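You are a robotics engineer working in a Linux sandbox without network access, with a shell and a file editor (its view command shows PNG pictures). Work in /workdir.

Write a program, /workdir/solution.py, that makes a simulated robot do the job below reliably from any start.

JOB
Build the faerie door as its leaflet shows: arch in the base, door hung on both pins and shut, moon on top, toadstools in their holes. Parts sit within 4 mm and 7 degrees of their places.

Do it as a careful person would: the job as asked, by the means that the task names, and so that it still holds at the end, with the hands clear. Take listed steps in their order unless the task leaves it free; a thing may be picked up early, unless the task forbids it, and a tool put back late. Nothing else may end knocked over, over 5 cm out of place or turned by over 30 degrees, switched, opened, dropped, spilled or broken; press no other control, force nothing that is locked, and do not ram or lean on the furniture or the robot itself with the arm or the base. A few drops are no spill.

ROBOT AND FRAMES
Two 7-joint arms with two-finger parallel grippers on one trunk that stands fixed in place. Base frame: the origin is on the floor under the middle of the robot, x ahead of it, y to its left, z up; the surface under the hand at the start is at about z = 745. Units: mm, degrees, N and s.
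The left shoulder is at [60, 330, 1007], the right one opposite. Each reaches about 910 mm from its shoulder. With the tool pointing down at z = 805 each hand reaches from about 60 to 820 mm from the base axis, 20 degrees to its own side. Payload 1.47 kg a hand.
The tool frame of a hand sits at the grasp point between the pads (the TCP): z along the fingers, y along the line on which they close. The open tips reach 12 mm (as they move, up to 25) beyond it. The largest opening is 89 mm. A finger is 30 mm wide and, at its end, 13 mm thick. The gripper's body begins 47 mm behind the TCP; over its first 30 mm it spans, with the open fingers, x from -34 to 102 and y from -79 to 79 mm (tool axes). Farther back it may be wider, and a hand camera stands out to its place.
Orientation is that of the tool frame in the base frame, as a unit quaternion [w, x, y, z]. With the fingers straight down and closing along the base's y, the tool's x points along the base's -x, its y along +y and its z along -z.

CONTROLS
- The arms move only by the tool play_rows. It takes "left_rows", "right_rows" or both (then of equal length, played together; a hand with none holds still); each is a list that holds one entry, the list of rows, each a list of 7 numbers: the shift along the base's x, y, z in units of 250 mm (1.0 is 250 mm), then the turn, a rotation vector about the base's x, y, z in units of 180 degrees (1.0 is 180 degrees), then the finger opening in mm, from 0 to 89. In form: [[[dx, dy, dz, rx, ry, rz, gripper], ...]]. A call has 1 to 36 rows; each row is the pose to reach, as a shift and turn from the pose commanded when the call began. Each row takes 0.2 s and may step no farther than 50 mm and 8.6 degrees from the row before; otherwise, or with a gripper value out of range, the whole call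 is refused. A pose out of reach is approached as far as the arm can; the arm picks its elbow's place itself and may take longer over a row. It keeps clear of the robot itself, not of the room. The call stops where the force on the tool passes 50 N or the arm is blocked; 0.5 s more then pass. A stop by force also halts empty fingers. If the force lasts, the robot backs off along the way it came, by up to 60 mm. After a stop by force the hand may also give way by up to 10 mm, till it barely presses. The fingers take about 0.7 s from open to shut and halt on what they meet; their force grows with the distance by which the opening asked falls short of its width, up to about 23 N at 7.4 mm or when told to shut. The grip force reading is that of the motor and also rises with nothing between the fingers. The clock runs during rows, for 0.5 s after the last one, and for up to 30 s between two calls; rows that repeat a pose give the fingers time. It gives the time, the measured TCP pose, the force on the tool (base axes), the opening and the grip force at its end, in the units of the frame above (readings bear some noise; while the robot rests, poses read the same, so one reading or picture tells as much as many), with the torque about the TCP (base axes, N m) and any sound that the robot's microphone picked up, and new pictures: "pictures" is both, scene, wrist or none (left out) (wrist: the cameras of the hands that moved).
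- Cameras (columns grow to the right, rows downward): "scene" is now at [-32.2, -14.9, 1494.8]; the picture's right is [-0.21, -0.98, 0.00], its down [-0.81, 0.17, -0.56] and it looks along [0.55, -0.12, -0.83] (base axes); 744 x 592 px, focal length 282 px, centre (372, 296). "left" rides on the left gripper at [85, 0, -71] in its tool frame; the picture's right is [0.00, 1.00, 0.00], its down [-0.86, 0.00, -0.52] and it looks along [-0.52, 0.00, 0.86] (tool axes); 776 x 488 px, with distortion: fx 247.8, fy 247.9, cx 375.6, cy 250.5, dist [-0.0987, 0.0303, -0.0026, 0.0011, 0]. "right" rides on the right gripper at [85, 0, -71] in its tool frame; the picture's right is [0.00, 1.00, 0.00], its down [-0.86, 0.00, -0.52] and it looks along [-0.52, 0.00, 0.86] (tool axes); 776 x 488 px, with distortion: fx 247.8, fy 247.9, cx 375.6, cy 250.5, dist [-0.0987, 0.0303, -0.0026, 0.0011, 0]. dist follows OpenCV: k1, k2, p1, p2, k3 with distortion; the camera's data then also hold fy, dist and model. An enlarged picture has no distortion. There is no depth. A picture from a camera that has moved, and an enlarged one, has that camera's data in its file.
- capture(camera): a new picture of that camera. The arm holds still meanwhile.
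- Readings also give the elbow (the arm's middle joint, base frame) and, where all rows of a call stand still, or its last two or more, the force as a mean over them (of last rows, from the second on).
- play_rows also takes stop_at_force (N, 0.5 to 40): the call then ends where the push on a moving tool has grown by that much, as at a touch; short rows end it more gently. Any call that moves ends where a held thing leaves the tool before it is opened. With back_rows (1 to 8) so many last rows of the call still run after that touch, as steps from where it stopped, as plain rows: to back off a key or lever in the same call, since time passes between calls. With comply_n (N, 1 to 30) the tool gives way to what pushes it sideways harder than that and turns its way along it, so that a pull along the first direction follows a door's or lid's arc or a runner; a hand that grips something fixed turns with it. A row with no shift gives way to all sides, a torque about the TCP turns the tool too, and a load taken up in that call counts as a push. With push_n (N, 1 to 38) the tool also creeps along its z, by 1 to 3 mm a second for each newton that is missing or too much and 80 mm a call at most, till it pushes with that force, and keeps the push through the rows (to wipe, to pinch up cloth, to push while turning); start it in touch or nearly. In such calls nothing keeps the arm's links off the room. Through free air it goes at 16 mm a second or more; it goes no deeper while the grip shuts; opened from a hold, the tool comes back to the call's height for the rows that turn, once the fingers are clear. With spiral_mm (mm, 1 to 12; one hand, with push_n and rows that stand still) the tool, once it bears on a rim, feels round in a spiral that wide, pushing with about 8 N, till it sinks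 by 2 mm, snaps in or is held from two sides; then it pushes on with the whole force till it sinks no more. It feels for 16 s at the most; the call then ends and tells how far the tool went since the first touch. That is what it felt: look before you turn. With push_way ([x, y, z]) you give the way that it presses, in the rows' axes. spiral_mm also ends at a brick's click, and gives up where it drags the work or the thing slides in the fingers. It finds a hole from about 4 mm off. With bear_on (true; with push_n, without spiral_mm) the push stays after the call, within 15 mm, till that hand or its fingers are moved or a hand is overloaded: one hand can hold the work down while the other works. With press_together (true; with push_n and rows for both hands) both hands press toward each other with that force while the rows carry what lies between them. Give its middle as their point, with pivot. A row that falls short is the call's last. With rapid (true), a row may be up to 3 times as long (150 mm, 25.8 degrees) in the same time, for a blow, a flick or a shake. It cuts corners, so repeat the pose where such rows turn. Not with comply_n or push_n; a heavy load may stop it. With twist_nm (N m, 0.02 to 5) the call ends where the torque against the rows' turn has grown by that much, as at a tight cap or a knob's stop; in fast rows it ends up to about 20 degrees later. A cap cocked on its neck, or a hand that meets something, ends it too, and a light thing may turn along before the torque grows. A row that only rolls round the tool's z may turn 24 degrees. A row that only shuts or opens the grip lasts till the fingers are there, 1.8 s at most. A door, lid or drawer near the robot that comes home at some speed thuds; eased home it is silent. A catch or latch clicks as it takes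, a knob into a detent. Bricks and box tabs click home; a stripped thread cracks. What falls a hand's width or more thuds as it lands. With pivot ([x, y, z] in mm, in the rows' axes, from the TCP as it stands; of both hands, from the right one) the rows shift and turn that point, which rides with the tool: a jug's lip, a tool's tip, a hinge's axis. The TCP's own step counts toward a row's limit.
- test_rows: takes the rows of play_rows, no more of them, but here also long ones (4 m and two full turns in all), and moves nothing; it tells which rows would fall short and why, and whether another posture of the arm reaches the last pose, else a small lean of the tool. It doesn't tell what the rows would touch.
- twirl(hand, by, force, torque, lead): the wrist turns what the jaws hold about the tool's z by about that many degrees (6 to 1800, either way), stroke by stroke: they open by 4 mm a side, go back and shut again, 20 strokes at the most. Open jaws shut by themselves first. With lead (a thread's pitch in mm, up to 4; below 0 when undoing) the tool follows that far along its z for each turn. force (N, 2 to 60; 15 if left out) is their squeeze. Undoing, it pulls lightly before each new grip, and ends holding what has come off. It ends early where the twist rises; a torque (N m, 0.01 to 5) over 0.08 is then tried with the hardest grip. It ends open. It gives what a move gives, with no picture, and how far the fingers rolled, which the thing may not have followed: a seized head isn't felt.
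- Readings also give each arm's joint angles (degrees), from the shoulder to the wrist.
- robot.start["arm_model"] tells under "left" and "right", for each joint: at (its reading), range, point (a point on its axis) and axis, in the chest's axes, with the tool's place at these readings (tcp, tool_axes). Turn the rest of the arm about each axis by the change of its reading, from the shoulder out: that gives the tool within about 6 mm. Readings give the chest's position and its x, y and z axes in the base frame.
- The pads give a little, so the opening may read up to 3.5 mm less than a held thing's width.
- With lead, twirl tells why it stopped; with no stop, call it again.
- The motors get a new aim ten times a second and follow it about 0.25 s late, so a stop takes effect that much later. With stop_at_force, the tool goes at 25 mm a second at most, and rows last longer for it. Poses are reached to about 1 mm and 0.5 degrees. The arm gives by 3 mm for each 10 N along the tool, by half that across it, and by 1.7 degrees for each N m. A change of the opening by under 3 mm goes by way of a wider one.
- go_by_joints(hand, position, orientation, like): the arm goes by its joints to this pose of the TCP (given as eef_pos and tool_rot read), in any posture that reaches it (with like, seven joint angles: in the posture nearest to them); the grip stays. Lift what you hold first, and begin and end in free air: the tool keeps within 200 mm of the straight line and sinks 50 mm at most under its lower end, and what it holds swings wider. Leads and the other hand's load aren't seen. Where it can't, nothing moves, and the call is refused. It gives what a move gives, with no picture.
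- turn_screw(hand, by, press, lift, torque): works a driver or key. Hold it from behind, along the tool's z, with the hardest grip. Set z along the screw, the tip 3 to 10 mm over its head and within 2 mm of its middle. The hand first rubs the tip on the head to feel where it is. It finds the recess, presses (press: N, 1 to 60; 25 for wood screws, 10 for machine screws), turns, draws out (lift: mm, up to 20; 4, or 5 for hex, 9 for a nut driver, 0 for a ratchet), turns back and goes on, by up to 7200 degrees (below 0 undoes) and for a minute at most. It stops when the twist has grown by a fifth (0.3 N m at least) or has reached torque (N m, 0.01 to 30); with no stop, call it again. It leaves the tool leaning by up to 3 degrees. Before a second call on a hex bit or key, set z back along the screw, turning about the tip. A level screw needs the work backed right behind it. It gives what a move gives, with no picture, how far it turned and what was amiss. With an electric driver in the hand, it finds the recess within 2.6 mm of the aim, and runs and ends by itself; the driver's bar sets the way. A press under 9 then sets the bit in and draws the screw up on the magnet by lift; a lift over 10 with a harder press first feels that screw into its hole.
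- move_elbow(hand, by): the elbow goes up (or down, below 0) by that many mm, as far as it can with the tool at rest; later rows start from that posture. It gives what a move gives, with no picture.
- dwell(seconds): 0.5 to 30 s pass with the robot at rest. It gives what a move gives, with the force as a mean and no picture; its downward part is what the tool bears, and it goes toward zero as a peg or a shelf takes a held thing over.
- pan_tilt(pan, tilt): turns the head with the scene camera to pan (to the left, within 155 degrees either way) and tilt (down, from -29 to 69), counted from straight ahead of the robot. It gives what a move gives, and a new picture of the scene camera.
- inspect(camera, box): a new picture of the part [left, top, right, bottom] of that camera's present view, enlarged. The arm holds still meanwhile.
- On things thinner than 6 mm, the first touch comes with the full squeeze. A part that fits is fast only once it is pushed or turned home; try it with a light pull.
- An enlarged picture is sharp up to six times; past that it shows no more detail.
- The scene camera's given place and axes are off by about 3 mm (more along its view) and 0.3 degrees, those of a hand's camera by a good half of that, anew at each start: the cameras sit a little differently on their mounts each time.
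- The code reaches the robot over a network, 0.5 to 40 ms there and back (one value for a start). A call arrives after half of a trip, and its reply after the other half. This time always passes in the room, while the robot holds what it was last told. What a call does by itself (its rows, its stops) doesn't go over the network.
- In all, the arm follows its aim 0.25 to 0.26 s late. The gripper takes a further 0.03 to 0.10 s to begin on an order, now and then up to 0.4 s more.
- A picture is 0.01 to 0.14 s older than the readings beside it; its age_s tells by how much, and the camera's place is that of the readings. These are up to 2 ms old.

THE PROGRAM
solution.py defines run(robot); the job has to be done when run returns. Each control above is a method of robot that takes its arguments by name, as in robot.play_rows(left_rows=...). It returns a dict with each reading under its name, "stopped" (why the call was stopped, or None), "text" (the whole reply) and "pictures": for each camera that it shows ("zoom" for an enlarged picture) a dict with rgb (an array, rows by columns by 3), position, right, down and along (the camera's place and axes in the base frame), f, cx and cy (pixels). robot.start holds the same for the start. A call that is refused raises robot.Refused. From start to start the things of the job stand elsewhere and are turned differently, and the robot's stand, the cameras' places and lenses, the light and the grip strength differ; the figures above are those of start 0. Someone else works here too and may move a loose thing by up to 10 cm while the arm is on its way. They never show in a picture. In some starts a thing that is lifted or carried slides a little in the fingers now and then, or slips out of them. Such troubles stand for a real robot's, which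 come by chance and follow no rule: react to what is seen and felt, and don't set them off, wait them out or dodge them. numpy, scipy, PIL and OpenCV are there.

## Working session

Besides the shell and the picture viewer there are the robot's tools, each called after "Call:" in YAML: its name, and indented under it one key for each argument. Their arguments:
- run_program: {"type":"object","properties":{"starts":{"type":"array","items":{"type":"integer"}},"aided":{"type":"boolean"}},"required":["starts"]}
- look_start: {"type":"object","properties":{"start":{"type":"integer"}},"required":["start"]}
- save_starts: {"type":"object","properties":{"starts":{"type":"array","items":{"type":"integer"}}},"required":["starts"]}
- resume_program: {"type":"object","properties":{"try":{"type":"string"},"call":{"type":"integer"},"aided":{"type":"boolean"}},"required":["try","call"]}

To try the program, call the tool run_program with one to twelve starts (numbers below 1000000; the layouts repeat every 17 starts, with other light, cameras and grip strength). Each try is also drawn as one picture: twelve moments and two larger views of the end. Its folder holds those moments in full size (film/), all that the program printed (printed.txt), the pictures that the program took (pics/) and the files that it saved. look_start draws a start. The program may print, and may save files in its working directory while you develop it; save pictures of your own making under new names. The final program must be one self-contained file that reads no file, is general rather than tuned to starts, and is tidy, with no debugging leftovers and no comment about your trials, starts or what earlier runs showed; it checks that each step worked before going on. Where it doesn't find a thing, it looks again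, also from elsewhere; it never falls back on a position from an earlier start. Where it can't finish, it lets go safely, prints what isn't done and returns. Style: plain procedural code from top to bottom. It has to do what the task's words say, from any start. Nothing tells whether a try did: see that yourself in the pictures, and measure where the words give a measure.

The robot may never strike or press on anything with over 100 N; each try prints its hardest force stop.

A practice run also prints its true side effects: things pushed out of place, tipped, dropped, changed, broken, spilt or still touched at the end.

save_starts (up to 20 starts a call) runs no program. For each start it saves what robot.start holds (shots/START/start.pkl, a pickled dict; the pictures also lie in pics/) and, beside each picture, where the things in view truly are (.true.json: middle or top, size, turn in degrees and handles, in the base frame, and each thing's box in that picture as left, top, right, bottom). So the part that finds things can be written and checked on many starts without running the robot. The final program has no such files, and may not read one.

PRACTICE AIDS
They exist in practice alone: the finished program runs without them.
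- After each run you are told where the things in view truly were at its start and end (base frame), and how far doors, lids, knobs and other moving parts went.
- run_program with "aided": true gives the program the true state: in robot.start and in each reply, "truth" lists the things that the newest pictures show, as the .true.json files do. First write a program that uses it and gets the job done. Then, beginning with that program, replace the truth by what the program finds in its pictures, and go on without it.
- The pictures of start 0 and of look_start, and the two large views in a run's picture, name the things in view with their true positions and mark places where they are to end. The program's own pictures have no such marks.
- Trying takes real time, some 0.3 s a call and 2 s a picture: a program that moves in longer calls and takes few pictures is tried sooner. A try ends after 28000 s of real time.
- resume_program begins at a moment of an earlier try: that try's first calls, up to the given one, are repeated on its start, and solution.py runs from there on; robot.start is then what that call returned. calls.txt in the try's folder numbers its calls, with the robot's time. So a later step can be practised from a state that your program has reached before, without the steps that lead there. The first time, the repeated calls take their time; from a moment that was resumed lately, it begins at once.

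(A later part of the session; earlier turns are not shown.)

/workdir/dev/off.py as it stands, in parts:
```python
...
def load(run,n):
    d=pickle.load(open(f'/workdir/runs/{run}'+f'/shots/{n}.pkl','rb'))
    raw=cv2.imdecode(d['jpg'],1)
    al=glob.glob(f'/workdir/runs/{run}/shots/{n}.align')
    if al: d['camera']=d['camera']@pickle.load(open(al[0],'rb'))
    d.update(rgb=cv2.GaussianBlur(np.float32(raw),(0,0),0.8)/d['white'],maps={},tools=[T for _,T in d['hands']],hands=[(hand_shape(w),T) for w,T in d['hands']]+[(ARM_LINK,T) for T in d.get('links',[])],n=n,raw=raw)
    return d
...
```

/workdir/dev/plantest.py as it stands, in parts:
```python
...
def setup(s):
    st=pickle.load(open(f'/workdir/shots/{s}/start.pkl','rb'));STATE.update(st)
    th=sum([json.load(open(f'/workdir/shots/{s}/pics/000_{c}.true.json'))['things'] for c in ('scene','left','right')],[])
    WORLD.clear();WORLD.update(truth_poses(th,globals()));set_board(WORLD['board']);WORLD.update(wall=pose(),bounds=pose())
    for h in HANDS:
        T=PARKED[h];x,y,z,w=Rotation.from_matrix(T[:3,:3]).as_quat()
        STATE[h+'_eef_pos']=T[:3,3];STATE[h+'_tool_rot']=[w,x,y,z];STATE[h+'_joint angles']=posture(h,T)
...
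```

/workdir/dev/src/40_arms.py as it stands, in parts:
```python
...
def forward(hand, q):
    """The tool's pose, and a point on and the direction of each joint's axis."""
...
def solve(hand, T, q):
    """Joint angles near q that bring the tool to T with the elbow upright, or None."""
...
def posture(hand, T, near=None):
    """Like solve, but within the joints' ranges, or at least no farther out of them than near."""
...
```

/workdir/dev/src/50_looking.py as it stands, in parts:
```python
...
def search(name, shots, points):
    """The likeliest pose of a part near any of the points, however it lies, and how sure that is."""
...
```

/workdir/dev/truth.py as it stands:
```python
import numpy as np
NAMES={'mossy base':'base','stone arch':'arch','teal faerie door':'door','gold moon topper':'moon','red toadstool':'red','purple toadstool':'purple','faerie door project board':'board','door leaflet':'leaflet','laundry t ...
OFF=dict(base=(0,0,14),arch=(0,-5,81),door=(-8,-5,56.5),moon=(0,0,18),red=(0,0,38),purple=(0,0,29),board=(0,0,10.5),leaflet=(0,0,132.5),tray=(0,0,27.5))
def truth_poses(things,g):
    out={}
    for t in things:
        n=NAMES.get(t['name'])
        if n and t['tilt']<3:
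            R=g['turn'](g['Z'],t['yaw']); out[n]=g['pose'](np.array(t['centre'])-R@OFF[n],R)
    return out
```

```bash
cd /workdir; grep -v 'sure 0\.[012]' runs/059_start235/log.txt | awk '$1>=165' | cut -c1-250 | head -70
```

```text
167  340s    hold red #70 [0.57, 0.54] shift [ 1.5  2.1 -1.7] turn [-1.6  0.7  0. ] [0.56, 0.56, 0.56] 
167  348s    route <503.4,-48.2,846.9 yaw-31.7 z(0.002,0.008,-1.00)> <609.3,-210.3,871.7 yaw-36.6 z(0.007,0.030,-1.00)> 47 7.8s
169  372s    play r 47 <609.3,-210.3,871.7 yaw-36.6 z(0.007,0.030,-1.00)> e [-0.6  0.3  0.1] 0.2 F [ 0.2  0.2 -0.1] w 46.9 q [ 145  -36 -124  102  -32   59   70] 3  
170  372s    play r 4 <609.3,-210.3,871.7 yaw-36.6 z(0.007,0.030,-1.00)> e [-0.1  0.5 -0.1] 0.2 F [-0.2 -1.  -1. ] w 46.9 q [ 145  -36 -124  102  -32   59   70]   
171  373s    measure base [#73] <544.3,-176.9,754.0 yaw-6.7 z(-0.000,0.000,1.00)> sure 0.67 moved [0.8 0. ] 
171  373s    measure base [#73] <544.3,-176.9,754.0 yaw-6.7 z(-0.000,0.000,1.00)> sure 0.67 moved [0.8 0. ] 
171  373s    line_up right goal(base<68.0,-26.0,13.0 yaw-120.0 z(0.000,0.000,1.00)>) 
174  376s     hold red #74 [0.76, 0.61] shift [-0.4  1.8  0.9] turn [-2.  -0.2  0.4] [0.63, 0.63, 0.63] 
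175  377s     play r 5 <608.3,-210.8,854.7 yaw-36.3 z(0.030,0.057,-1.00)> e [-0.1 -0.7 -0.5] 0.3 F [ 0.1 -0.1 -0.6] w 46.9 q [ 144  -37 -124  105  -34   55   70] 5  
176  378s     play r 1 <608.3,-210.8,854.7 yaw-36.3 z(0.030,0.057,-1.00)> e [-0.3  0.6  0.8] 0.2 F [-0.5  1.2 -0.4] w 46.9 q [ 144  -37 -124  105  -34   55   70] 5  
177  378s     play r 1 <608.3,-210.8,854.7 yaw-36.3 z(0.030,0.057,-1.00)> e [ 0.7 -0.9  0.2] 0.4 F [0.9 0.  0. ] w 46.9 q [ 143  -36 -124  105  -34   54   69] 5  
177  378s    lower right goal(base<68.0,-26.0,13.0 yaw-120.0 z(0.000,0.000,1.00)>) False 
178  382s     play r 15 <608.3,-210.9,833.2 yaw-36.3 z(0.030,0.057,-1.00)> e [0.5 0.2 1.9] 0.2 F [0.  0.  1.7] w 46.9 q [ 145  -39 -125  106  -36   53   71] 3 ose now lies on the row's line, as far along as the tool got 
181  384s     hold red #77 [0.74, 0.62] shift [ 2.2  0.2 -0.4] turn [-0.1  2.  -0.1] [0.57, 0.56, 0.57] 
181  384s    lower -> True
181  384s    let_go right 
182  386s     play r 6 <608.8,-210.7,835.1 yaw-36.5 z(0.029,0.056,-1.00)> e [-0.5  0.3 -0.7] 0.1 F [0.7 1.1 0.3] w 61.3 q [ 145  -38 -125  106  -36   53   71]   
183  387s     play r 10 <607.3,-213.6,887.6 yaw-36.5 z(0.029,0.056,-1.00)> e [-0.2  0.3  0.3] 0.0 F [-0.2  0.9 -0.7] w 61.3 q [ 141  -34 -120  104  -31   59   68]   
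183  387s   locate red 
184  391s    play r 25 <641.0,-211.6,965.6 yaw-0.0 z(-0.259,0.000,-0.97)> e [-1.  -0.1 -0. ] 0.1 F [-0.8  0.3 -0.3] w 89.1 q [ 163  -52 -122   55  -35  103   28]   
185  392s    route <640.0,-211.7,965.6 yaw0.1 z(-0.260,-0.000,-0.97)> <608.6,-242.2,965.6 yaw-90.0 z(0.000,0.259,-0.97)> None 0.7s
185  393s    route <640.0,-211.7,965.6 yaw0.1 z(-0.260,-0.000,-0.97)> <592.9,-237.5,965.6 yaw-120.0 z(0.129,0.224,-0.97)> None 0.7s
185  394s    route <640.0,-211.7,965.6 yaw0.1 z(-0.260,-0.000,-0.97)> <582.6,-194.1,965.6 yaw150.0 z(0.224,-0.129,-0.97)> None 0.7s
185  394s    route <640.0,-211.7,965.6 yaw0.1 z(-0.260,-0.000,-0.97)> <613.6,-212.0,969.2 yaw150.0 z(0.000,0.000,-1.00)> None 0.7s
185  394s    measure base [#80] <544.3,-176.9,754.0 yaw-6.7 z(-0.000,0.000,1.00)> sure 0.82 moved [0. 0.] 
185  394s    measure base [#80] <544.3,-176.9,754.0 yaw-6.7 z(-0.000,0.000,1.00)> sure 0.81 moved [0. 0.] 
185  394s    measure red [#80] <610.4,-210.8,766.4 yaw-126.9 z(-0.029,0.001,1.00)> sure 0.86 moved [1.5 1.3] 
185  395s    measure red [#80] <606.1,-209.8,893.1 yaw-126.9 z(0.049,-0.015,-1.00)> sure 0.57 moved [2.2 1.4] 
185  395s    survey 
186  398s     play r 9 <598.8,-221.7,1094.6 yaw0.1 z(-0.260,-0.000,-0.97)> e [ 1.7 -0.4 -0.4] 0.1 F [ 0.2  0.1 -1.5] w 89.1 q [ 169  -47 -120   39  -35  122   26]   
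186  398s     route <600.5,-222.1,1094.2 yaw0.1 z(-0.260,0.002,-0.97)> <399.1,113.3,1010.2 yaw120.0 z(0.000,0.000,-1.00)> None 0.3s
186  399s     route <600.5,-222.1,1094.2 yaw0.1 z(-0.260,0.002,-0.97)> <368.0,167.1,992.1 yaw120.0 z(0.129,-0.224,-0.97)> None 0.2s
186  399s     route <600.5,-222.1,1094.2 yaw0.1 z(-0.260,0.002,-0.97)> <331.1,130.9,992.1 yaw150.0 z(0.224,-0.129,-0.97)> None 0.3s
186  399s     route <600.5,-222.1,1094.2 yaw0.1 z(-0.260,0.002,-0.97)> <385.0,99.8,1010.2 yaw150.0 z(0.000,0.000,-1.00)> None 0.3s
186  399s     route <600.5,-222.1,1094.2 yaw0.1 z(-0.260,0.002,-0.97)> <399.4,-126.7,1010.2 yaw120.0 z(0.000,0.000,-1.00)> None 0.3s
186  400s     route <600.5,-222.1,1094.2 yaw0.1 z(-0.260,0.002,-0.97)> <331.4,-109.1,992.1 yaw150.0 z(0.224,-0.129,-0.97)> None 0.3s
186  400s     route <600.5,-222.1,1094.2 yaw0.1 z(-0.260,0.002,-0.97)> <385.3,-140.2,1010.2 yaw150.0 z(0.000,0.000,-1.00)> None 0.3s
186  400s     route <600.5,-222.1,1094.2 yaw0.1 z(-0.260,0.002,-0.97)> <418.3,-59.9,992.1 yaw90.0 z(-0.000,-0.259,-0.97)> None 0.2s
186  401s     route <600.5,-222.1,1094.2 yaw0.1 z(-0.260,0.002,-0.97)> <385.2,-20.2,1010.2 yaw150.0 z(0.000,0.000,-1.00)> None 0.2s
186  401s     route <600.5,-222.1,1094.2 yaw0.1 z(-0.260,0.002,-0.97)> <399.3,-6.7,1010.2 yaw120.0 z(0.000,0.000,-1.00)> None 0.2s
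186  401s     route <600.5,-222.1,1094.2 yaw0.1 z(-0.260,0.002,-0.97)> <368.1,47.1,992.1 yaw120.0 z(0.129,-0.224,-0.97)> None 0.2s
186  401s     route <600.5,-222.1,1094.2 yaw0.1 z(-0.260,0.002,-0.97)> <317.5,-38.8,992.1 yaw180.0 z(0.259,0.000,-0.97)> None 0.2s
Traceback (most recent call last):
  File "solution.py", line 2231, in run
    try: _run(robot)
         ~~~~^^^^^^^
  File "solution.py", line 2123, in run
    while left and fit_part(left[0]):
                   ~~~~~~~~^^^^^^^^^
  File "solution.py", line 2160, in g
    try: r = f(*a, **k)
             ~^^^^^^^^^
  File "solution.py", line 2048, in fit_part
    if (not host_ready(name) and not fit_part(host)) or not locate(name):
                                                            ~~~~~~^^^^^^
  File "solution.py", line 2160, in g
    try: r = f(*a, **k)
             ~^^^^^^^^^
  File "solution.py", line 1356, in locate
    survey()
    ~~~~~~^^
  File "solution.py", line 2160, in g
    try: r = f(*a, **k)
             ~^^^^^^^^^
  File "solution.py", line 1322, in survey
    confirm_furniture(name, shots)
    ~~~~~~~~~~~~~~~~~^^^^^^^^^^^^^
  File "solution.py", line 1286, in confirm_furniture
    T, sure = best_of((T, sure), search_furniture(name, shots))
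                                 ~~~~~~~~~~~~~~~~^^^^^^^^^^^^^
```

```bash
cd /workdir; grep -v ' play ' runs/059_start226/log.txt | grep -v 'sure 0\.[012]' | awk '/fit_part moon/{p=1} /fit_part red/{p=0} p' | grep -v 'measure ' | cut -c1-260 | head -90
```

```text
116  244s  fit_part moon 
116  244s   locate moon 
120  251s   locate -> True
124  259s    search_flat tray -> [<427.6,-529.1,744.0 yaw-90.0 z(0.000,-0.000,1.00)>,0.29] (0.2s)
124  260s    plan_move moon -> None (0.9s)
124  260s    plan_move moon -> None (0.1s)
124  262s    plan_move moon -> [right,grasp(2, -60, 0)c34<0.0,22.9,37.5 yaw90.0 z(0.000,-0.866,-0.50)>,goal(arch<0.0,0.0,153.0 yaw180.0 z(0.000,0.000,1.00)>)] (1.2s)
124  262s   next_move moon -> [moon,right,grasp(2, -60, 0)c34<0.0,22.9,37.5 yaw90.0 z(0.000,-0.866,-0.50)>,goal(arch<0.0,0.0,153.0 yaw180.0 z(0.000,0.000,1.00)>)] (10.5s)
124  262s   take right moon grasp(2, -60, 0)c34<0.0,22.9,37.5 yaw90.0 z(0.000,-0.866,-0.50)> 
133  274s   put right goal(arch<0.0,0.0,153.0 yaw180.0 z(0.000,0.000,1.00)>) 
136  276s    hold moon #54 [0.56, 0.71] shift [-1.9  0.6 -1.8] turn [-0.   0.9  0.5] [0.51, 0.51, 0.52] 
137  281s    !! put the moon left the fingers
137  281s   recover 
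138  283s   locate moon 
138  283s    survey 
149  301s     align base [ 0.1 -0.3 -0.9] [-0.01, -0.03, 0.1] 0.71
149  303s     search moon -> [<313.8,-323.1,751.9 yaw-121.4 z(-0.468,-0.788,0.40)>,0.53] (1.4s)
154  312s   locate -> True
158  320s    search_flat tray -> [<426.3,-529.2,744.0 yaw-90.1 z(-0.000,0.000,1.00)>,0.38] (0.2s)
158  320s    plan_move moon -> None (0.1s)
158  320s    plan_move moon -> None (0.1s)
158  320s    plan_move moon -> None (0.2s)
158  320s    plan_move moon -> None (0.2s)
158  321s    plan_move moon -> None (0.4s)
158  322s    plan_move moon -> [right,grasp(0, -90, 180)c5<-20.7,0.0,7.0 yaw63.4 z(1.000,0.000,-0.00)>,goal(board<-0.0,-85.0,17.2 yaw-90.0 z(-0.000,-0.914,0.41)>)] (1.0s)
158  322s   next_move moon -> [moon,right,grasp(0, -90, 180)c5<-20.7,0.0,7.0 yaw63.4 z(1.000,0.000,-0.00)>,goal(board<-0.0,-85.0,17.2 yaw-90.0 z(-0.000,-0.914,0.41)>)] (10.0s)
158  322s   take right moon grasp(0, -90, 180)c5<-20.7,0.0,7.0 yaw63.4 z(1.000,0.000,-0.00)> 
166  337s   put right goal(board<-0.0,-85.0,17.2 yaw-90.0 z(-0.000,-0.914,0.41)>) 
169  340s    hold moon #66 [0.5, 0.72] shift [ 0.7  0.1 -0.3] turn [ 0.2 -0.3 -0.3] [0.63, 0.63, 0.65] 
173  359s    line_up right goal(board<-0.0,-85.0,17.2 yaw-90.0 z(-0.000,-0.914,0.41)>) 
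176  362s     hold moon #70 [0.32, 0.61] shift [ 0.3  0.2 -0.5] turn [ 0.1 -2.2 -0.2] [0.78, 0.4, 0.78, 0.78] 
177  364s    lower right goal(board<-0.0,-85.0,17.2 yaw-90.0 z(-0.000,-0.914,0.41)>) False 
178  365s    lower -> True
178  365s    let_go right 
180  367s   locate moon 
184  375s   locate -> True
184  375s    plan_move moon -> None (0.1s)
184  375s    plan_move moon -> None (0.1s)
184  376s    plan_move moon -> [right,grasp(1, -60, 180)c23<-15.3,0.0,36.6 yaw0.0 z(0.866,0.000,-0.50)>,goal(arch<0.0,0.0,153.0 yaw0.0 z(0.000,0.000,1.00)>)] (0.9s)
184  376s   next_move moon -> [moon,right,grasp(1, -60, 180)c23<-15.3,0.0,36.6 yaw0.0 z(0.866,0.000,-0.50)>,goal(arch<0.0,0.0,153.0 yaw0.0 z(0.000,0.000,1.00)>)] (1.2s)
184  376s   take right moon grasp(1, -60, 180)c23<-15.3,0.0,36.6 yaw0.0 z(0.866,0.000,-0.50)> 
191  389s   put right goal(arch<0.0,0.0,153.0 yaw0.0 z(0.000,0.000,1.00)>) 
194  391s    hold moon #76 [0.42, 0.62] shift [-0.1  0.3 -0.5] turn [ 0.1 -1.2 -0.1] [0.8, 0.79, 0.79] 
195  395s    !! put the moon left the fingers
195  395s   recover 
196  398s   locate moon 
196  398s    survey 
207  418s     align base [ 0.7 -1.2  0.2] [-0.04, -0.04, 0.06] 0.7
207  422s     search door -> [<534.8,-189.6,782.5 yaw-45.0 z(-0.083,0.012,1.00)>,0.34] (4.0s)
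207  425s     search moon -> [<329.6,-56.0,761.1 yaw151.1 z(-0.819,0.406,0.41)>,0.56] (2.2s)
212  437s   locate -> True
212  437s    plan_move moon -> None (0.1s)
212  437s    plan_move moon -> None (0.1s)
212  438s    plan_move moon -> [right,grasp(1, -30, 0)c22<-10.3,0.0,39.8 yaw180.0 z(0.500,0.000,-0.87)>,goal(arch<0.0,0.0,153.0 yaw180.0 z(0.000,0.000,1.00)>)] (1.4s)
212  438s   next_move moon -> [moon,right,grasp(1, -30, 0)c22<-10.3,0.0,39.8 yaw180.0 z(0.500,0.000,-0.87)>,goal(arch<0.0,0.0,153.0 yaw180.0 z(0.000,0.000,1.00)>)] (1.7s)
212  438s   take right moon grasp(1, -30, 0)c22<-10.3,0.0,39.8 yaw180.0 z(0.500,0.000,-0.87)> 
222  458s   put right goal(arch<0.0,0.0,153.0 yaw180.0 z(0.000,0.000,1.00)>) 
225  460s    hold moon #86 [0.34, 0.57] shift [ 0.6  0.2 -0.5] turn [-0.2  0.2  0.1] [0.65, 0.65, 0.65] 
229  492s    line_up right goal(arch<0.0,0.0,153.0 yaw180.0 z(0.000,0.000,1.00)>) 
232  495s     hold moon #90 [0.75, 0.78] shift [0.  0.2 0.3] turn [-0.2  0.4 -0.4] [0.68, 0.68, 0.67] 
234  498s    lower right goal(arch<0.0,0.0,153.0 yaw180.0 z(0.000,0.000,1.00)>) False 
238  504s     hold moon #93 [0.74, 0.79] shift [ 0.1 -0.  -0. ] turn [ 0.  -0.6 -0. ] [0.69, 0.69, 0.7] 
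238  504s    lower -> True
238  504s    let_go right 
240  507s   locate moon 
244  515s   locate -> True
244  515s  fit_part -> True
```

```bash
cd /workdir; awk '($1>=124 && $1<=138) || ($1>=184 && $1<=196)' runs/059_start226/log.txt | grep ' play \|HEARD' | cut -c1-290; echo; awk '$1>=112' runs/058_start226/calls.txt | awk '{printf "%s:%s:%s ", $1, int($2), substr($4,1,2)} END{print ""}' | fold -w 220
```

```text
125  266s    play r 33 <361.6,-331.0,797.1 yaw132.4 z(-0.342,0.412,-0.84)> e [-0.4  0.2  0.3] 0.4 F [0.1 0.4 0.2] w 54.1 q [  14    7  -27  141   25   62 -163]   
127  268s    play r 1 <357.8,-326.2,788.7 yaw132.4 z(-0.342,0.411,-0.84)> e [-0.3 -1.3 -0.9] 0.5 F [-0.1  1.3  0.2] w 54.1 q [  14    9  -27  142   26   61 -164]   
128  268s    play r 1 <357.8,-326.2,788.7 yaw132.4 z(-0.342,0.411,-0.84)> e [-0.1  0.3  0.7] 0.2 F [0.3 0.5 0.5] w 54.1 q [  15    8  -27  142   26   60 -164]   
129  269s    play r 5 <351.2,-318.3,772.5 yaw132.4 z(-0.342,0.411,-0.84)> e [0.8 0.4 0.2] 0.4 F [ 0.4 -0.8  1.8] w 54.1 q [  20   10  -30  144   30   58 -166] 4  
130  269s    play r 1 <351.2,-318.3,772.5 yaw132.4 z(-0.342,0.411,-0.84)> e [ 0.7 -0.7  0. ] 0.5 F [-0.6  0.4 -0.3] w 54.1 q [  20   11  -30  143   29   58 -166] 4  
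131  270s    play r 1 <351.2,-318.3,772.5 yaw132.4 z(-0.342,0.411,-0.84)> e [-0.6  0.4  0.1] 0.2 F [-0.3  0.3 -0.3] w 54.1 q [  20   10  -30  144   30   58 -166] 4  
132  271s    play r 6 <350.6,-317.9,772.6 yaw132.3 z(-0.339,0.413,-0.85)> e [ 0.9 -1.1  1.4] 0.2 F [ 0.4 -1.1  5.7] w 39.8 q [  19   10  -30  143   30   58 -166]   
133  274s    play r 11 <351.5,-319.0,799.0 yaw132.1 z(-0.340,0.416,-0.84)> e [-1.   1.7 -1.9] 0.1 F [0.7 0.6 0.1] w 39.8 q [  19    5  -31  144   26   61 -162]   
138  283s    play r 15 <368.2,-323.8,1084.9 yaw115.0 z(-0.270,0.446,-0.85)> e [-0.7 -0.1  1.1] 0.2 F [-0.1 -0.3 -0.6] w 0.0 q [  17  -19  -27  116   15  101 -124]   
185  380s    play r 30 <308.8,-44.6,838.0 yaw179.2 z(0.094,-0.014,-1.00)> e [-0.1  0.3  0.8] 0.2 F [-0.1  0.4  0.5] w 24.8 q [  44   -6    7  148   -7   35 -123]   
187  382s    play r 1 <309.3,-44.7,828.0 yaw179.2 z(0.094,-0.014,-1.00)> e [-0.4 -0.3 -0. ] 0.4 F [-0.3  0.   0.3] w 24.8 q [  43   -5    7  149   -8   33 -122]   
188  383s    play r 10 <312.9,-45.3,790.4 yaw179.2 z(0.094,-0.014,-1.00)> e [ 0.3 -0.9 -0.4] 0.4 F [0.4 0.  0.2] w 24.8 q [  42    2    7  150  -11   26 -121] 4  
189  383s    play r 1 <312.9,-45.3,790.4 yaw179.2 z(0.094,-0.014,-1.00)> e [0.  0.2 0.4] 0.3 F [ 0.3  0.3 -1.2] w 24.8 q [  42    2    7  150  -12   26 -120] 4  
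190  385s    play r 6 <312.9,-45.1,790.8 yaw179.5 z(0.096,-0.014,-1.00)> e [ 0.   0.  -0.1] 0.0 F [ 0.2  0.3 -0.3] w 11.2 q [  42    2    7  150  -12   26 -120]   
191  389s    play r 11 <312.9,-45.1,815.7 yaw179.5 z(0.096,-0.014,-1.00)> e [0.  0.3 0.3] 0.0 F [ 0.9 -0.3  0. ] w 11.2 q [  43   -2    7  149   -9   31 -122]   
196  398s    play r 14 <346.4,-62.9,1082.8 yaw140.9 z(0.159,-0.128,-0.98)> e [0.9 0.3 0.4] 0.1 F [1.  0.1 0.1] w 0.1 q [ 40 -18   8 117  -9  80 -92]   

112:275:pl 113:276:pl 114:278:pl 115:285:pl 116:287:pl 117:292:pl 118:292:in 119:300:pl 120:302:pl 121:302:in 122:309:pl 123:309:in 124:315:pl 125:315:in 126:318:pl 127:318:in 128:325:pl 129:325:in 130:335:pl 131:337:pl 
132:337:in 133:338:pl 134:338:pl 135:340:pl 136:342:pl 137:344:pl 138:349:pl 139:355:pl 140:355:in 141:359:pl 142:359:in 143:367:pl 144:369:pl 145:369:in 146:372:pl 147:373:go 148:374:pa 149:374:in 150:385:go 151:391:pl 
152:391:in 153:396:pl 154:396:in 155:402:pl 156:402:in 157:406:pl 158:410:pl 159:410:in 160:416:pl 161:416:in 162:422:pl 163:422:in 164:429:pl 165:429:in 166:437:pl 167:437:in 168:443:pl 169:443:in 170:450:pl 171:450:in 
172:451:pl 173:451:pl 174:452:pl 175:454:pl 176:455:pl 177:457:pl 178:459:pl 179:459:in 180:459:in 181:459:in 182:462:pl 183:466:pl 184:474:pl 185:475:pl 186:475:in 187:483:pl 188:483:in 189:487:pl 190:487:in 191:489:pl 
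192:491:go 193:492:pa 194:492:in 195:496:go 196:501:pl 197:501:in 198:506:pl 199:506:in 200:511:pl 201:511:in 202:516:pl 203:516:in 204:522:pl 205:524:go 206:526:go 207:533:pl 208:534:pl 209:535:pl 210:538:pl 211:541:pl 
212:543:pl 213:548:pl 214:551:go 215:553:go 216:559:pl 217:559:in 218:564:pl 219:564:in 220:569:pl 221:569:in 222:575:pl 223:575:in 224:582:pl 225:585:go 226:589:go 227:595:pl 228:595:pl 229:598:pl 230:600:pl 231:603:pl 
232:607:pl 233:610:go 234:613:go 235:618:pl 236:618:in 237:623:pl 238:623:in 239:628:pl 240:628:in 241:634:pl 242:634:in 243:642:pl 244:644:go 245:648:go 246:654:pl 247:654:pl 248:658:pl 249:659:pl 250:662:pl 251:667:pl 
252:669:go 253:672:go 254:677:pl 255:677:in 256:680:pl 257:680:in 258:685:pl 259:685:in 260:691:pl 261:691:in 262:698:pl 263:700:go 264:702:go 265:708:pl 266:709:pl 267:710:pl 268:710:pl 269:713:pl 270:715:pl 271:717:pl 
272:722:pl 273:724:go 274:727:go 275:732:pl 276:732:in 277:737:pl 278:737:in 279:742:pl 280:742:in 281:746:pl 282:746:in 283:753:pl 284:755:go 285:758:go 286:764:pl 287:765:pl 288:768:pl 289:770:pl 290:773:pl 291:778:pl 
292:781:go 293:783:go 294:788:pl 295:788:in 296:793:pl 297:793:in 298:801:pl 299:801:in 300:807:pl 301:807:in 302:815:pl 303:818:go 304:821:go 305:827:pl 306:828:pl 307:829:pl 308:830:pl 309:833:pl 310:835:pl 311:838:pl 
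312:841:pl 313:844:pl 314:848:go 315:850:go 316:855:pl 317:855:in 318:860:pl 319:860:in 320:865:pl 321:865:in 322:869:pl 323:869:in 324:881:pl 325:882:pl 326:886:pl 327:888:pl 328:892:pl 329:892:in 330:897:pl 331:897:in 
332:905:pl 333:906:pl 334:906:in 335:913:pl 336:913:in 337:922:pl 338:922:in 339:923:pl 340:924:pl 341:927:pl 342:929:pl 343:929:in 344:929:in 345:929:in 346:936:pl 347:940:pl 348:947:pl 349:947:in 350:955:pl 351:957:pl 
352:957:in 353:962:pl 354:962:in 355:964:pl 356:969:go 357:970:pa 358:970:in 359:977:go 360:983:pl 361:983:in 362:988:pl 363:988:in 364:1002:pl 365:1003:pl 366:1004:pl 367:1007:pl 368:1011:pl 369:1013:pl 370:1016:pl 371:
1016:in 372:1023:pl 373:1023:in 374:1029:pl 375:1029:in 376:1035:pl 377:1036:in 378:1046:pl 379:1047:pl 380:1048:pl 381:1051:pl 382:1056:pl 383:1058:pl 384:1063:pl 385:1063:in 386:1069:pl 387:1069:in 388:1075:pl 389:1083
:pl 390:1083:in 391:1091:pl 392:1092:pl 393:1092:in 394:1098:pl 395:1098:in 396:1100:pl 397:1104:go 398:1106:pa 399:1106:in 400:1121:go 401:1126:pl 402:1126:in 403:1132:pl 404:1132:in 405:1138:pl 406:1138:in 407:1139:pl 
408:1139:pl 409:1141:pl 410:1142:pl 411:1144:pl 412:1147:pl 413:1147:in 414:1147:in 415:1147:in 416:1162:pl 417:1164:pl 418:1164:in 419:1164:in 420:1164:in 421:1164:in 422:1166:pl 423:1167:pl 424:1169:pl 425:1171:pl 426:
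1175:pl 427:1181:go 
```

```bash
cd /workdir; cat dev/plantest.py; ls runs/058_start226/pics/*.png | sed 's/.*\///; s/_zoom.png//' | tr '\n' ' ' | fold -w 220
```

```text
"""offline planner test: python3 dev/plantest.py layouts..."""
import sys,glob,pickle,json,time
sys.path.insert(0,'/workdir/dev')
exec(''.join(open(f).read() for f in sorted(glob.glob('/workdir/dev/src/[1-7]*.py'))))
from truth import *
np.set_printoptions(suppress=True,precision=1,linewidth=170)
def setup(s):
    st=pickle.load(open(f'/workdir/shots/{s}/start.pkl','rb'));STATE.update(st)
    th=sum([json.load(open(f'/workdir/shots/{s}/pics/000_{c}.true.json'))['things'] for c in ('scene','left','right')],[])
    WORLD.clear();WORLD.update(truth_poses(th,globals()));set_board(WORLD['board']);WORLD.update(wall=pose(),bounds=pose())
    for h in HANDS:
        T=PARKED[h];x,y,z,w=Rotation.from_matrix(T[:3,:3]).as_quat()
        STATE[h+'_eef_pos']=T[:3,3];STATE[h+'_tool_rot']=[w,x,y,z];STATE[h+'_joint angles']=posture(h,T)
def why(hand,T,opening,load=None,ignore=()):
    q=posture(hand,T)
    if q is None: return 'no posture'
    return q.round(),{n:round(room(hand,T,q,opening,load,ignore=[m for m in WORLD if m!=n]),1) for n in ['none']+list(WORLD) if n not in ignore and room(hand,T,q,opening,load,ignore=[m for m in WORLD if m!=n])<10}
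if __name__=='__main__':
  for s in map(int,sys.argv[1:]):
    setup(s);out=[]
    for n in PARTS:
        if n not in WORLD: out.append(n+' ?');continue
        t=time.time();p=choose_move(n,[])
        out.append(f"{n}:{p and (p[0][0],p[1]['kind'],round(p[1]['cost']),p[2]['host'])} {time.time()-t:.0f}s".replace("'",'').replace(' ',''))
        g=p[2] if p and p[2]['host']!='board' else homes(n)[0]
        WORLD[n]=raised(g,-g['depth']) if n!='door' else WORLD['arch']@hung(0)
    print(s,*out,flush=True)
000_left.png 000_right.png 000_scene.png 004_scene.png 005 009 012 015 018 025 028 032 035 039 042 046 050_scene.png 051 055 058 064 072 073 074 078 079 080 081 084 085 086 091 094 096 099 101 110 111 112 116 117 118 119
 122 123 124 127 128 129 134 137 145 149 151 153 156 158 162 170 173 176 179_scene.png 180 183 186 188 191 193 196 198 200 202 205 213 214 215 221 223 225 228_scene.png 229 232 234 236 238 254 256 258 260 275 277 279 281
 295 297 299 302 318 320 322 324 338 340 342 344 361 364 366 368 374 376 380 382 384 389 390 391 395 399 401 404_scene.png 405 408 410 418 421 423 425 433 435 439 442 444 447_scene.png 448 451 453 455 462 463 464 467 468
 470 471 
```

```bash
cd /workdir; cat > /tmp/sheet.py <<'EOF'
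import sys,cv2,numpy as np,json
d=sys.argv[1];ims=[]
for n in sys.argv[2:]:
    import glob
    f=glob.glob(f'{d}/pics/{int(n):03d}_*.png')[0]
    im=cv2.resize(cv2.imread(f),(388,244));j=json.load(open(f[:-3]+'json'))
    cv2.putText(im,f"{n} {np.round(j['position']).astype(int).tolist()}",(4,16),0,0.5,(0,255,255),1);ims.append(im)
while len(ims)%4: ims.append(ims[0]*0)
cv2.imwrite('/tmp/a.png',np.vstack([np.hstack(ims[i:i+4]) for i in range(0,len(ims),4)]))
EOF
python3 /tmp/sheet.py runs/058_start226 156 170 193 202 205 213 221 223 232 238 254 260 275 281 297 302 320 324 340 344
```

```text
(no output)
```

View /tmp/a.png

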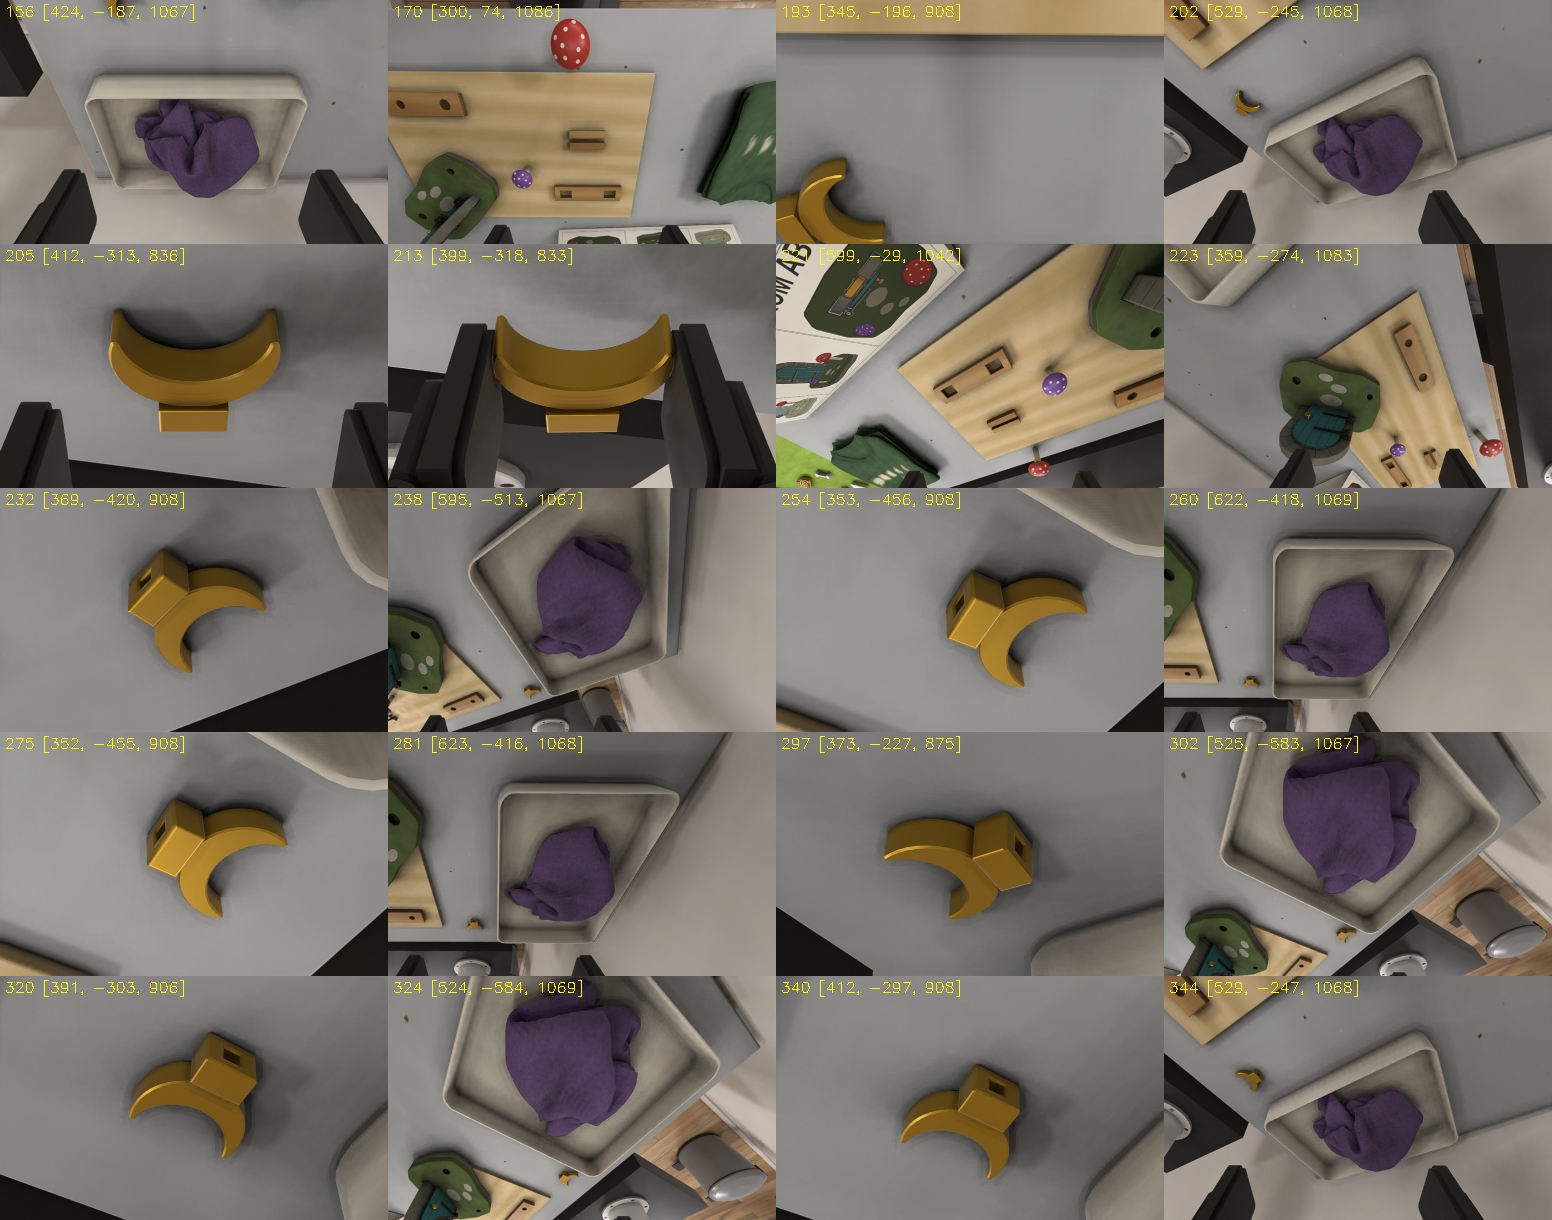

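```bash
cd /workdir; ls -t dev/*.py | head -30 | tr '\n' ' '; echo; for f in $(ls -t dev/exp_*.py | head -2); do echo "== $f"; cat $f; done; grep -l -i resum dev/*.py; cat dev/truth.py
```

```text
dev/exp_putdown.py dev/plancmp.py dev/carries.py dev/exp_light.py dev/exp_tip.py dev/forces.py dev/exp_stuck.py dev/exp_wedge.py dev/mc.py dev/chain.py dev/plantest.py dev/exp_toss.py dev/exp_resume.py dev/judge.py dev/boardtest.py dev/seattest.py dev/unused.py dev/shuttest.py dev/exp_drop.py dev/stat.py dev/off.py dev/truth.py dev/ed.py dev/exp1.py dev/tpl.py dev/bundle.py dev/e3.py dev/rect.py dev/e2.py dev/lib0.py 
== dev/exp_putdown.py

# drill: give up once over each seat, and find no resting place at the first asking
_lower0, _rest0, _once = lower, resting_place, set()
def lower(hand, goal, grope):
    name = HELD[hand][0]
    if goal['host'] != 'board' and name not in _once and name != 'arch':
        _once.add(name); _D['none'] = name != 'door'
        raise Setback('drill')
    return _lower0(hand, goal, grope)
def resting_place(hand):
    if _D.pop('none', False): return None
    r = _rest0(hand); _log('resting_place', _d(r)); return r
== dev/exp_light.py


# ======== practice: extreme camera settings
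_MODES = {(367, 137, 1082): 'bright', (517, -3, 1016): 'brightwarm', (383, 81, 1108): 'dark', (379, 100, 1096): 'blue', (386, 63, 1062): 'green', (411, 212, 1031): 'magenta', (388, 56, 1080): 'nohead', (407, 221, 1034): 'red', (389, 44, 1063): 'brightblue', (390, -40, 1088): 'nohead'}
_GAINS = dict(bright=(1.75,)*3, brightwarm=(1.85,1.65,1.45), dark=(.38,)*3, blue=(.72,1,1.3), green=(.8,1.25,.8), magenta=(1.2,.8,1.2), red=(1.35,1,.75), nohead=(1,1,1), brightblue=(1.45,1.65,1.85))
_command2 = _command
def _command(control, **k):
    r = _command2(control, **k)
    if control == 'inspect':
        p = r['pictures']['zoom']; f = np.float32(p['rgb']) * _GAINS[_D['mode']]
        p['rgb'] = np.uint8(np.clip(f + np.random.normal(0, 1.5, f.shape), 0, 255))
    return r
_sf = search_furniture
def search_furniture(name, shots):
    return (None, 0) if _D['mode'] == 'nohead' and name != 'leaflet' and shots[0]['n'] <= 3 else _sf(name, shots)
_run2 = run
def run(robot):
    _D['mode'] = min(_MODES.items(), key=lambda kv: np.linalg.norm(np.array(kv[0]) - robot.start['left_eef_pos']))[1]
    _run2(robot); print(_D['mode'], {c: w.round().tolist() for c, w in WHITE.items()})
import numpy as np
NAMES={'mossy base':'base','stone arch':'arch','teal faerie door':'door','gold moon topper':'moon','red toadstool':'red','purple toadstool':'purple','faerie door project board':'board','door leaflet':'leaflet','laundry tray':'tray'}
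OFF=dict(base=(0,0,14),arch=(0,-5,81),door=(-8,-5,56.5),moon=(0,0,18),red=(0,0,38),purple=(0,0,29),board=(0,0,10.5),leaflet=(0,0,132.5),tray=(0,0,27.5))
def truth_poses(things,g):
    out={}
    for t in things:
        n=NAMES.get(t['name'])
        if n and t['tilt']<3:
            R=g['turn'](g['Z'],t['yaw']); out[n]=g['pose'](np.array(t['centre'])-R@OFF[n],R)
    return out
```

```bash
cd /workdir; cat dev/exp_resume.py; echo ======; cat dev/exp_toss.py; echo =====; cat dev/exp_drop.py
```

```text
# ======== practice: go on from a moment of an earlier try
class _Robot:
    def __init__(self, robot):
        self._r, self.Refused = robot, robot.Refused
        self.start = _pickle.load(open(f'/workdir/shots/{_START}/start.pkl', 'rb'))
    def __getattr__(self, k): return getattr(self._r, k)
_prepare = prepare
def prepare():
    command('dwell', seconds=0.5)
    for h in HANDS: GRIP[h] = STATE[h + '_grip_width']
    _prepare()
_run3 = run
def run(robot): _run3(_Robot(robot))
======


# ======== practice: after the job, take a part out again and leave it somewhere awkward
def _carry(name, goals, height):
    plan = plan_move(name, goals, [])
    if not plan: return False
    hand, grasp, goal = plan
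    take(hand, name, grasp)
    if not travel(hand, carrying(hand, raised(goal, max(height, 22)))): raise Setback('no path')
    if height < 22: feel(hand, carrying(hand, raised(goal, height)), 3, 4)
    _log('TOSS', name, _d(tool(hand) @ HELD[hand][1])); HELD.pop(hand)
    set_grip(hand, min(89, STATE[hand + '_grip_width'] + 30)); go_up(hand)
    return True
def _spots(name, lean, rng):
    R = turn(lean); middle, lowest = R @ SHAPES[name]['middle'], (SHAPES[name]['corners'] @ R.T)[:, 2].min()
    return [berth('board', pose((x, y, 9), turn(Z, spin)) @ pose((-middle[0], -middle[1], -lowest), R), 0, cost=8 * i)
            for i, (x, y) in enumerate(rng.uniform((-220, -130), (220, 130), (8, 2))) for spin in range(0, 360, 45)]
def touch_up():
    rng = np.random.default_rng(int(abs(STATE['robot'].start['left_eef_pos'][0]) * 10) + _SEED)
    _MOST[:] = 1500, 6000
    for name, how in _TOSSES:
        try:
            locate(name)
            if how == 'flip':
                _carry(name, on_board(name, 74 * X), 1) and locate(name) and _carry(name, _spots(name, 170 * X, rng), 2)
            else:
                _carry(name, _spots(name, LYING[name][0] * rng.uniform(0.3, 1), rng), rng.uniform(30, 90))
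        except Setback as e:
            _log('toss failed', e); recover()
        locate(name); where = name in WORLD and _d(WORLD[name]); calls = _D['calls']
        ok = fit_part(name); print('TOSS', name, how, where, ok, _D['calls'] - calls)
        if not ok: break
    return []
=====


# ======== practice: let go of some parts once in mid-carry
_DROP = set(_DROPS)
_follow = follow
def follow(hand, poses, opening=None):
    import sys
    if hand in HELD and HELD[hand][0] in _DROP and sys._getframe(1).f_code.co_name == 'travel':
        name = HELD[hand][0]; _DROP.discard(name)
        rng = np.random.default_rng(int(abs(STATE['robot'].start['left_eef_pos'][0]) * 10) + len(name) + _SEED)
        k = max(1, int(len(poses) * rng.uniform(0, 0.95)))
        play(hand, poses[:k]); _log('DROP', name, k, len(poses), _d(tool(hand) @ HELD[hand][1])); HELD.pop(hand)
        play(hand, [tool(hand)] * 2 + poses[k:k + 3], min(89, STATE[hand + '_grip_width'] + 8))
        raise Setback(f'the {name} was let go')
    return _follow(hand, poses, opening)
_fit_part = fit_part
def fit_part(name):
    ok = _fit_part(name)
    if name == _LAST or not ok: raise RuntimeError(f'practice over {name} {ok}')
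    return ok
```

Call:
save_starts:
  starts: [226,235]

```text
shots/226: start.pkl, pics/000_scene.true.json, pics/000_right.true.json, pics/000_left.true.json
shots/235: start.pkl, pics/000_scene.true.json, pics/000_right.true.json, pics/000_left.true.json
```

```bash
cd /workdir; cat > /tmp/t1.py <<'EOF'
import sys; sys.argv=['x']
exec(open('/workdir/dev/plantest.py').read().split("if __name__")[0])
setup(1000)
for q in ([163,-52,-122,55,-35,103,28],[169,-47,-120,39,-35,122,26],[145,-36,-124,102,-32,59,70]):
    q=np.array(q,float);T,pts,_=forward('right',q)
    print(q,'solve',solve('right',T,q),'posture',posture('right',T),'elbow',pts[3], forward('right',posture('right',T))[1][3] if posture('right',T) is not None else None)
EOF
python3 /tmp/t1.py; grep ' play ' runs/059_start235/log.txt | awk '$1>=150 && $1<=170' | cut -c1-200
```

```text
[ 163.  -52. -122.   55.  -35.  103.   28.] solve [ 189.5  -97.6    0.    56.8 -174.   152.9   14.7] posture [10.1 40.3  0.  57.2  2.9 96.3 10.2] elbow [ 310.3 -359.8 1165.4] [ 286.  -289.7 1196.5]
[ 169.  -47. -120.   39.  -35.  122.   26.] solve [ 189.9  -78.3    0.    41.7 -174.6  158.9   14. ] posture None elbow [ 296.7 -329.5 1187.6] None
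[ 145.  -36. -124.  102.  -32.   59.   70.] solve [ 11.5  22.8   0.  103.5   2.8  52.7  47.4] posture [ 11.5  22.8   0.  103.5   2.8  52.7  47.4] elbow [ 245.6 -406.6 1226.7] [ 218.8 -297.5 1256.6]
150  306s    play r 12 <549.3,-132.6,1043.0 yaw90.0 z(-0.000,-0.259,-0.97)> e [ 0.6  0.6 -0.1] 0.4 F [1.  1.2 0.3] w 88.2 q [ 54  18 -32  85  -4  86 -67]   
152  311s    play r 24 <559.9,-145.0,1043.0 yaw-0.0 z(-0.259,0.000,-0.97)> e [-0.5 -0.7 -0. ] 0.2 F [-0.3  0.7  0. ] w 88.2 q [ 46  30 -42  69  22 103   7]   
154  315s    play r 22 <529.5,-66.7,952.3 yaw-30.0 z(-0.224,0.129,-0.97)> e [-0.1  0.4 -0.5] 0.4 F [-0.6  0.   0.1] w 88.2 q [ 60  28 -46  90  30  83  39]   
156  320s    play r 27 <519.2,-23.3,952.3 yaw60.0 z(-0.129,-0.224,-0.97)> e [-0.2  0.2  0.7] 0.6 F [ 0.6 -0.4  0.5] w 88.2 q [ 59  32 -32  79   9  87 -32]   
159  331s    play r 37 <502.6,-49.9,874.0 yaw-31.8 z(0.001,0.005,-1.00)> e [0.6 0.1 0.1] 0.3 F [-0.9  0.4  0.2] w 61.5 q [ 76  23 -48 112  21  54  49]   
161  333s    play r 1 <502.9,-49.6,864.0 yaw-31.8 z(0.001,0.005,-1.00)> e [-0.1 -0.7 -0.2] 0.4 F [ 0.  -0.8 -0.2] w 61.5 q [ 75  24 -47 112  22  53  49]   
162  334s    play r 11 <502.9,-49.4,822.3 yaw-31.8 z(0.001,0.005,-1.00)> e [ 0.1  0.3 -0.2] 0.3 F [-0.2  0.   0.4] w 61.5 q [ 72  28 -43 114  26  48  46] 4  
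163  336s    play r 6 <503.0,-49.1,822.1 yaw-32.0 z(-0.000,0.006,-1.00)> e [0.3 0.1 0.3] 0.0 F [-0.5 -0.2  0.5] w 47.4 q [ 72  28 -43 114  26  48  46]   
164  338s    play r 11 <503.3,-49.0,847.4 yaw-32.0 z(-0.000,0.006,-1.00)> e [ 0.1  0.8 -0.5] 0.4 F [-0.9 -0.3 -0.9] w 47.4 q [ 75  26 -47 113  25  51  47]   
169  372s    play r 47 <609.3,-210.3,871.7 yaw-36.6 z(0.007,0.030,-1.00)> e [-0.6  0.3  0.1] 0.2 F [ 0.2  0.2 -0.1] w 46.9 q [ 145  -36 -124  102  -32   59   70] 3  
170  372s    play r 4 <609.3,-210.3,871.7 yaw-36.6 z(0.007,0.030,-1.00)> e [-0.1  0.5 -0.1] 0.2 F [-0.2 -1.  -1. ] w 46.9 q [ 145  -36 -124  102  -32   59   70]   
```

```bash
cd /workdir; cat > /tmp/t2.py <<'EOF'
import sys,re; sys.argv=['x']
exec(open('/workdir/dev/plantest.py').read().split("if __name__")[0])
setup(1000)
rows=[]
for f in sorted(glob.glob('/workdir/runs/0[345]*/log.txt')):
    for l in open(f):
        m=re.search(r' play ([lr]) .* e \[(.*?)\].* q \[(.*?)\]',l)
        if m: rows.append((f.split('/')[3],dict(l='left',r='right')[m[1]],np.array(m[3].split(),float),np.linalg.norm(np.array(m[2].split(),float)),l))
print(len(rows))
big=[r for r in rows if abs(r[2][2])>60]
print('q3>60',len(big),'q3>90',sum(abs(r[2][2])>90 for r in rows),len({r[0] for r in rows if abs(r[2][2])>90}),'of',len({r[0] for r in rows}))
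print('q1>150',[(r[0],r[2].tolist(),round(r[3],1)) for r in rows if abs(r[2][0])>160][:12])
def solve2(hand,T,q):
    return solve(hand,T,np.r_[q[0]+q[2],q[1]*np.cos(np.radians(q[2])),0,q[3:]])
bad=[0,0];n=0
for r in big:
    T=forward(r[1],r[2])[0];p=posture(r[1],T)
    if p is None: continue
    n+=1
    for i,s in enumerate((solve,solve2)):
        q=s(r[1],T,r[2])
        if q is None or abs(q-p).max()>3:
            bad[i]+=1
            if i: print(r[0],r[2],q,p)
print(n,bad)
EOF
python3 /tmp/t2.py 2>&1 | tail -30 | cut -c1-900
```

```text
22261
q3>60 304 q3>90 154 17 of 157
q1>150 [('038_start11', [165.0, -55.0, -98.0, 81.0, -48.0, 109.0, -58.0], np.float64(0.6)), ('038_start11', [171.0, -42.0, -119.0, 88.0, -34.0, 93.0, -66.0], np.float64(0.6)), ('038_start11', [169.0, -43.0, -113.0, 93.0, -45.0, 94.0, -73.0], np.float64(0.6)), ('038_start11', [170.0, -40.0, -111.0, 89.0, -42.0, 99.0, -74.0], np.float64(0.9)), ('038_start11', [168.0, -40.0, -122.0, 70.0, -23.0, 98.0, 41.0], np.float64(0.9)), ('038_start11', [169.0, -47.0, -108.0, 82.0, -40.0, 104.0, -64.0], np.float64(1.3)), ('038_start11', [171.0, -43.0, -119.0, 87.0, -35.0, 94.0, -66.0], np.float64(0.9)), ('038_start11', [169.0, -42.0, -113.0, 94.0, -44.0, 94.0, -73.0], np.float64(0.6)), ('038_start11', [170.0, -39.0, -112.0, 90.0, -41.0, 98.0, -75.0], np.float64(1.1)), ('038_start11', [169.0, -40.0, -123.0, 69.0, -22.0, 99.0, 41.0], np.float64(1.3)), ('038_start11', [168.0, -47.0, -108.0, 82.0, -39.0, 1
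037_start126 [ -27.  100.   88.  132.   38.  -35. -133.] [ 33.   45.6   0.  123.2 -50.8 -62.6   9.8] [  42.3   23.7    0.   127.7  130.4   49.  -156.7]
037_start126 [ -27.  101.   88.  132.   36.  -36. -133.] [ 33.1  45.8   0.  123.2 -49.2 -63.    8.2] [  42.2   23.9    0.   127.6  131.9   49.1 -158.5]
043_start150 [ 108.  -57. -101.  143.   16.  -18.  -81.] [-12.7  29.8   0.  129.6 -68.7 -49.1  22.7] [   2.7   11.2    0.   132.9  112.6   36.6 -140.6]
043_start150 [ 108.  -57. -101.  143.   16.  -17.  -82.] [-12.6  30.1   0.  129.2 -70.1 -49.2  22.7] [   2.9   11.2    0.   133.   111.6   37.  -140.8]
043_start150 [ 139.  -36. -150.  132.  -66.  -36.    7.] [-13.   32.4   0.  129.2 -67.  -49.4  19. ] [   2.    13.8    0.   132.1  114.2   37.  -144.2]
043_start150 [ 140.  -36. -150.  132.  -66.  -36.    7.] [-12.   32.4   0.  129.2 -67.  -49.4  19. ] [   3.    13.8    0.   132.1  114.2   37.  -144.2]
043_start150 [ 138.  -36. -149.  131.  -69.  -35.   10.] [-13.1  32.1   0.  128.3 -69.1 -49.1  21.3] [   2.1   13.4    0.   132.   112.4   37.  -142.3]
043_start150 [ 138.  -40. -148.  133.  -61.  -35.    0.] [-12.1  35.5   0.  129.3 -64.2 -50.1  16.1] [   2.5   16.9    0.   131.7  116.9   37.7 -146.7]
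043_start150 [ 138.  -41. -148.  133.  -61.  -36.    0.] [-11.9  36.4   0.  129.3 -63.7 -51.5  16.2] [   2.3   17.2    0.   132.   117.4   39.1 -146.7]
043_start150 [ 129.  -34. -145.  137.  -72.  -36.    7.] [-17.3  28.9   0.  134.5 -71.2 -51.7  17.3] [  -1.4    8.2    0.   138.7  110.4   39.7 -144.2]
043_start150 [ 118.   -3. -136.  114. -114.  -53.   79.] [ -19.2    2.1    0.   114.3 -111.9  -54.7   77.7] [ -3.7 -21.7   0.  135.8  68.2  42.5 -92.4]
052_start167 [  -3.   83.  115.   69.  -86.  100. -175.] [  35.6   30.8    0.    73.8   14.8   65.8 -213.3] [ 35.6  30.9   0.   73.7  14.8  65.8 146.7]
052_start167 [  -1.   85.  121.   68.  -91.  104. -176.] [ 212.9 -105.2    0.    72.7 -159.6  135.3 -195.8] [ 35.4  30.1   0.   72.7  15.   66.9 145.9]
052_start167 [   0.   79.  121.   64.  -87.  107. -175.] [ 213.   -98.6    0.    68.6 -159.4  138.4 -194. ] [ 35.4  28.    0.   68.8  13.7  73.5 148.8]
052_start167 [  -3.   76.  124.   66.  -84.  110. -173.] [ 211.3  -95.     0.    70.4 -156.1  142.9 -191.2] [ 34.1  21.9   0.   71.2  14.   76.5 148.9]
054_start9 [-52.  70.  86. 148.  33. -41. -95.] [ 10.6  24.5   0.  144.4 -45.  -51.1  10.3] [  24.6    7.1    0.   138.5  133.1   30.8 -150.1]
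054_start9 [-48.  71.  85. 147.  32. -46. -92.] [ 14.   24.3   0.  145.4 -38.2 -50.6   9.1] [  26.7    8.1    0.   137.1  139.6   28.5 -152.8]
294 [30, 17]
```

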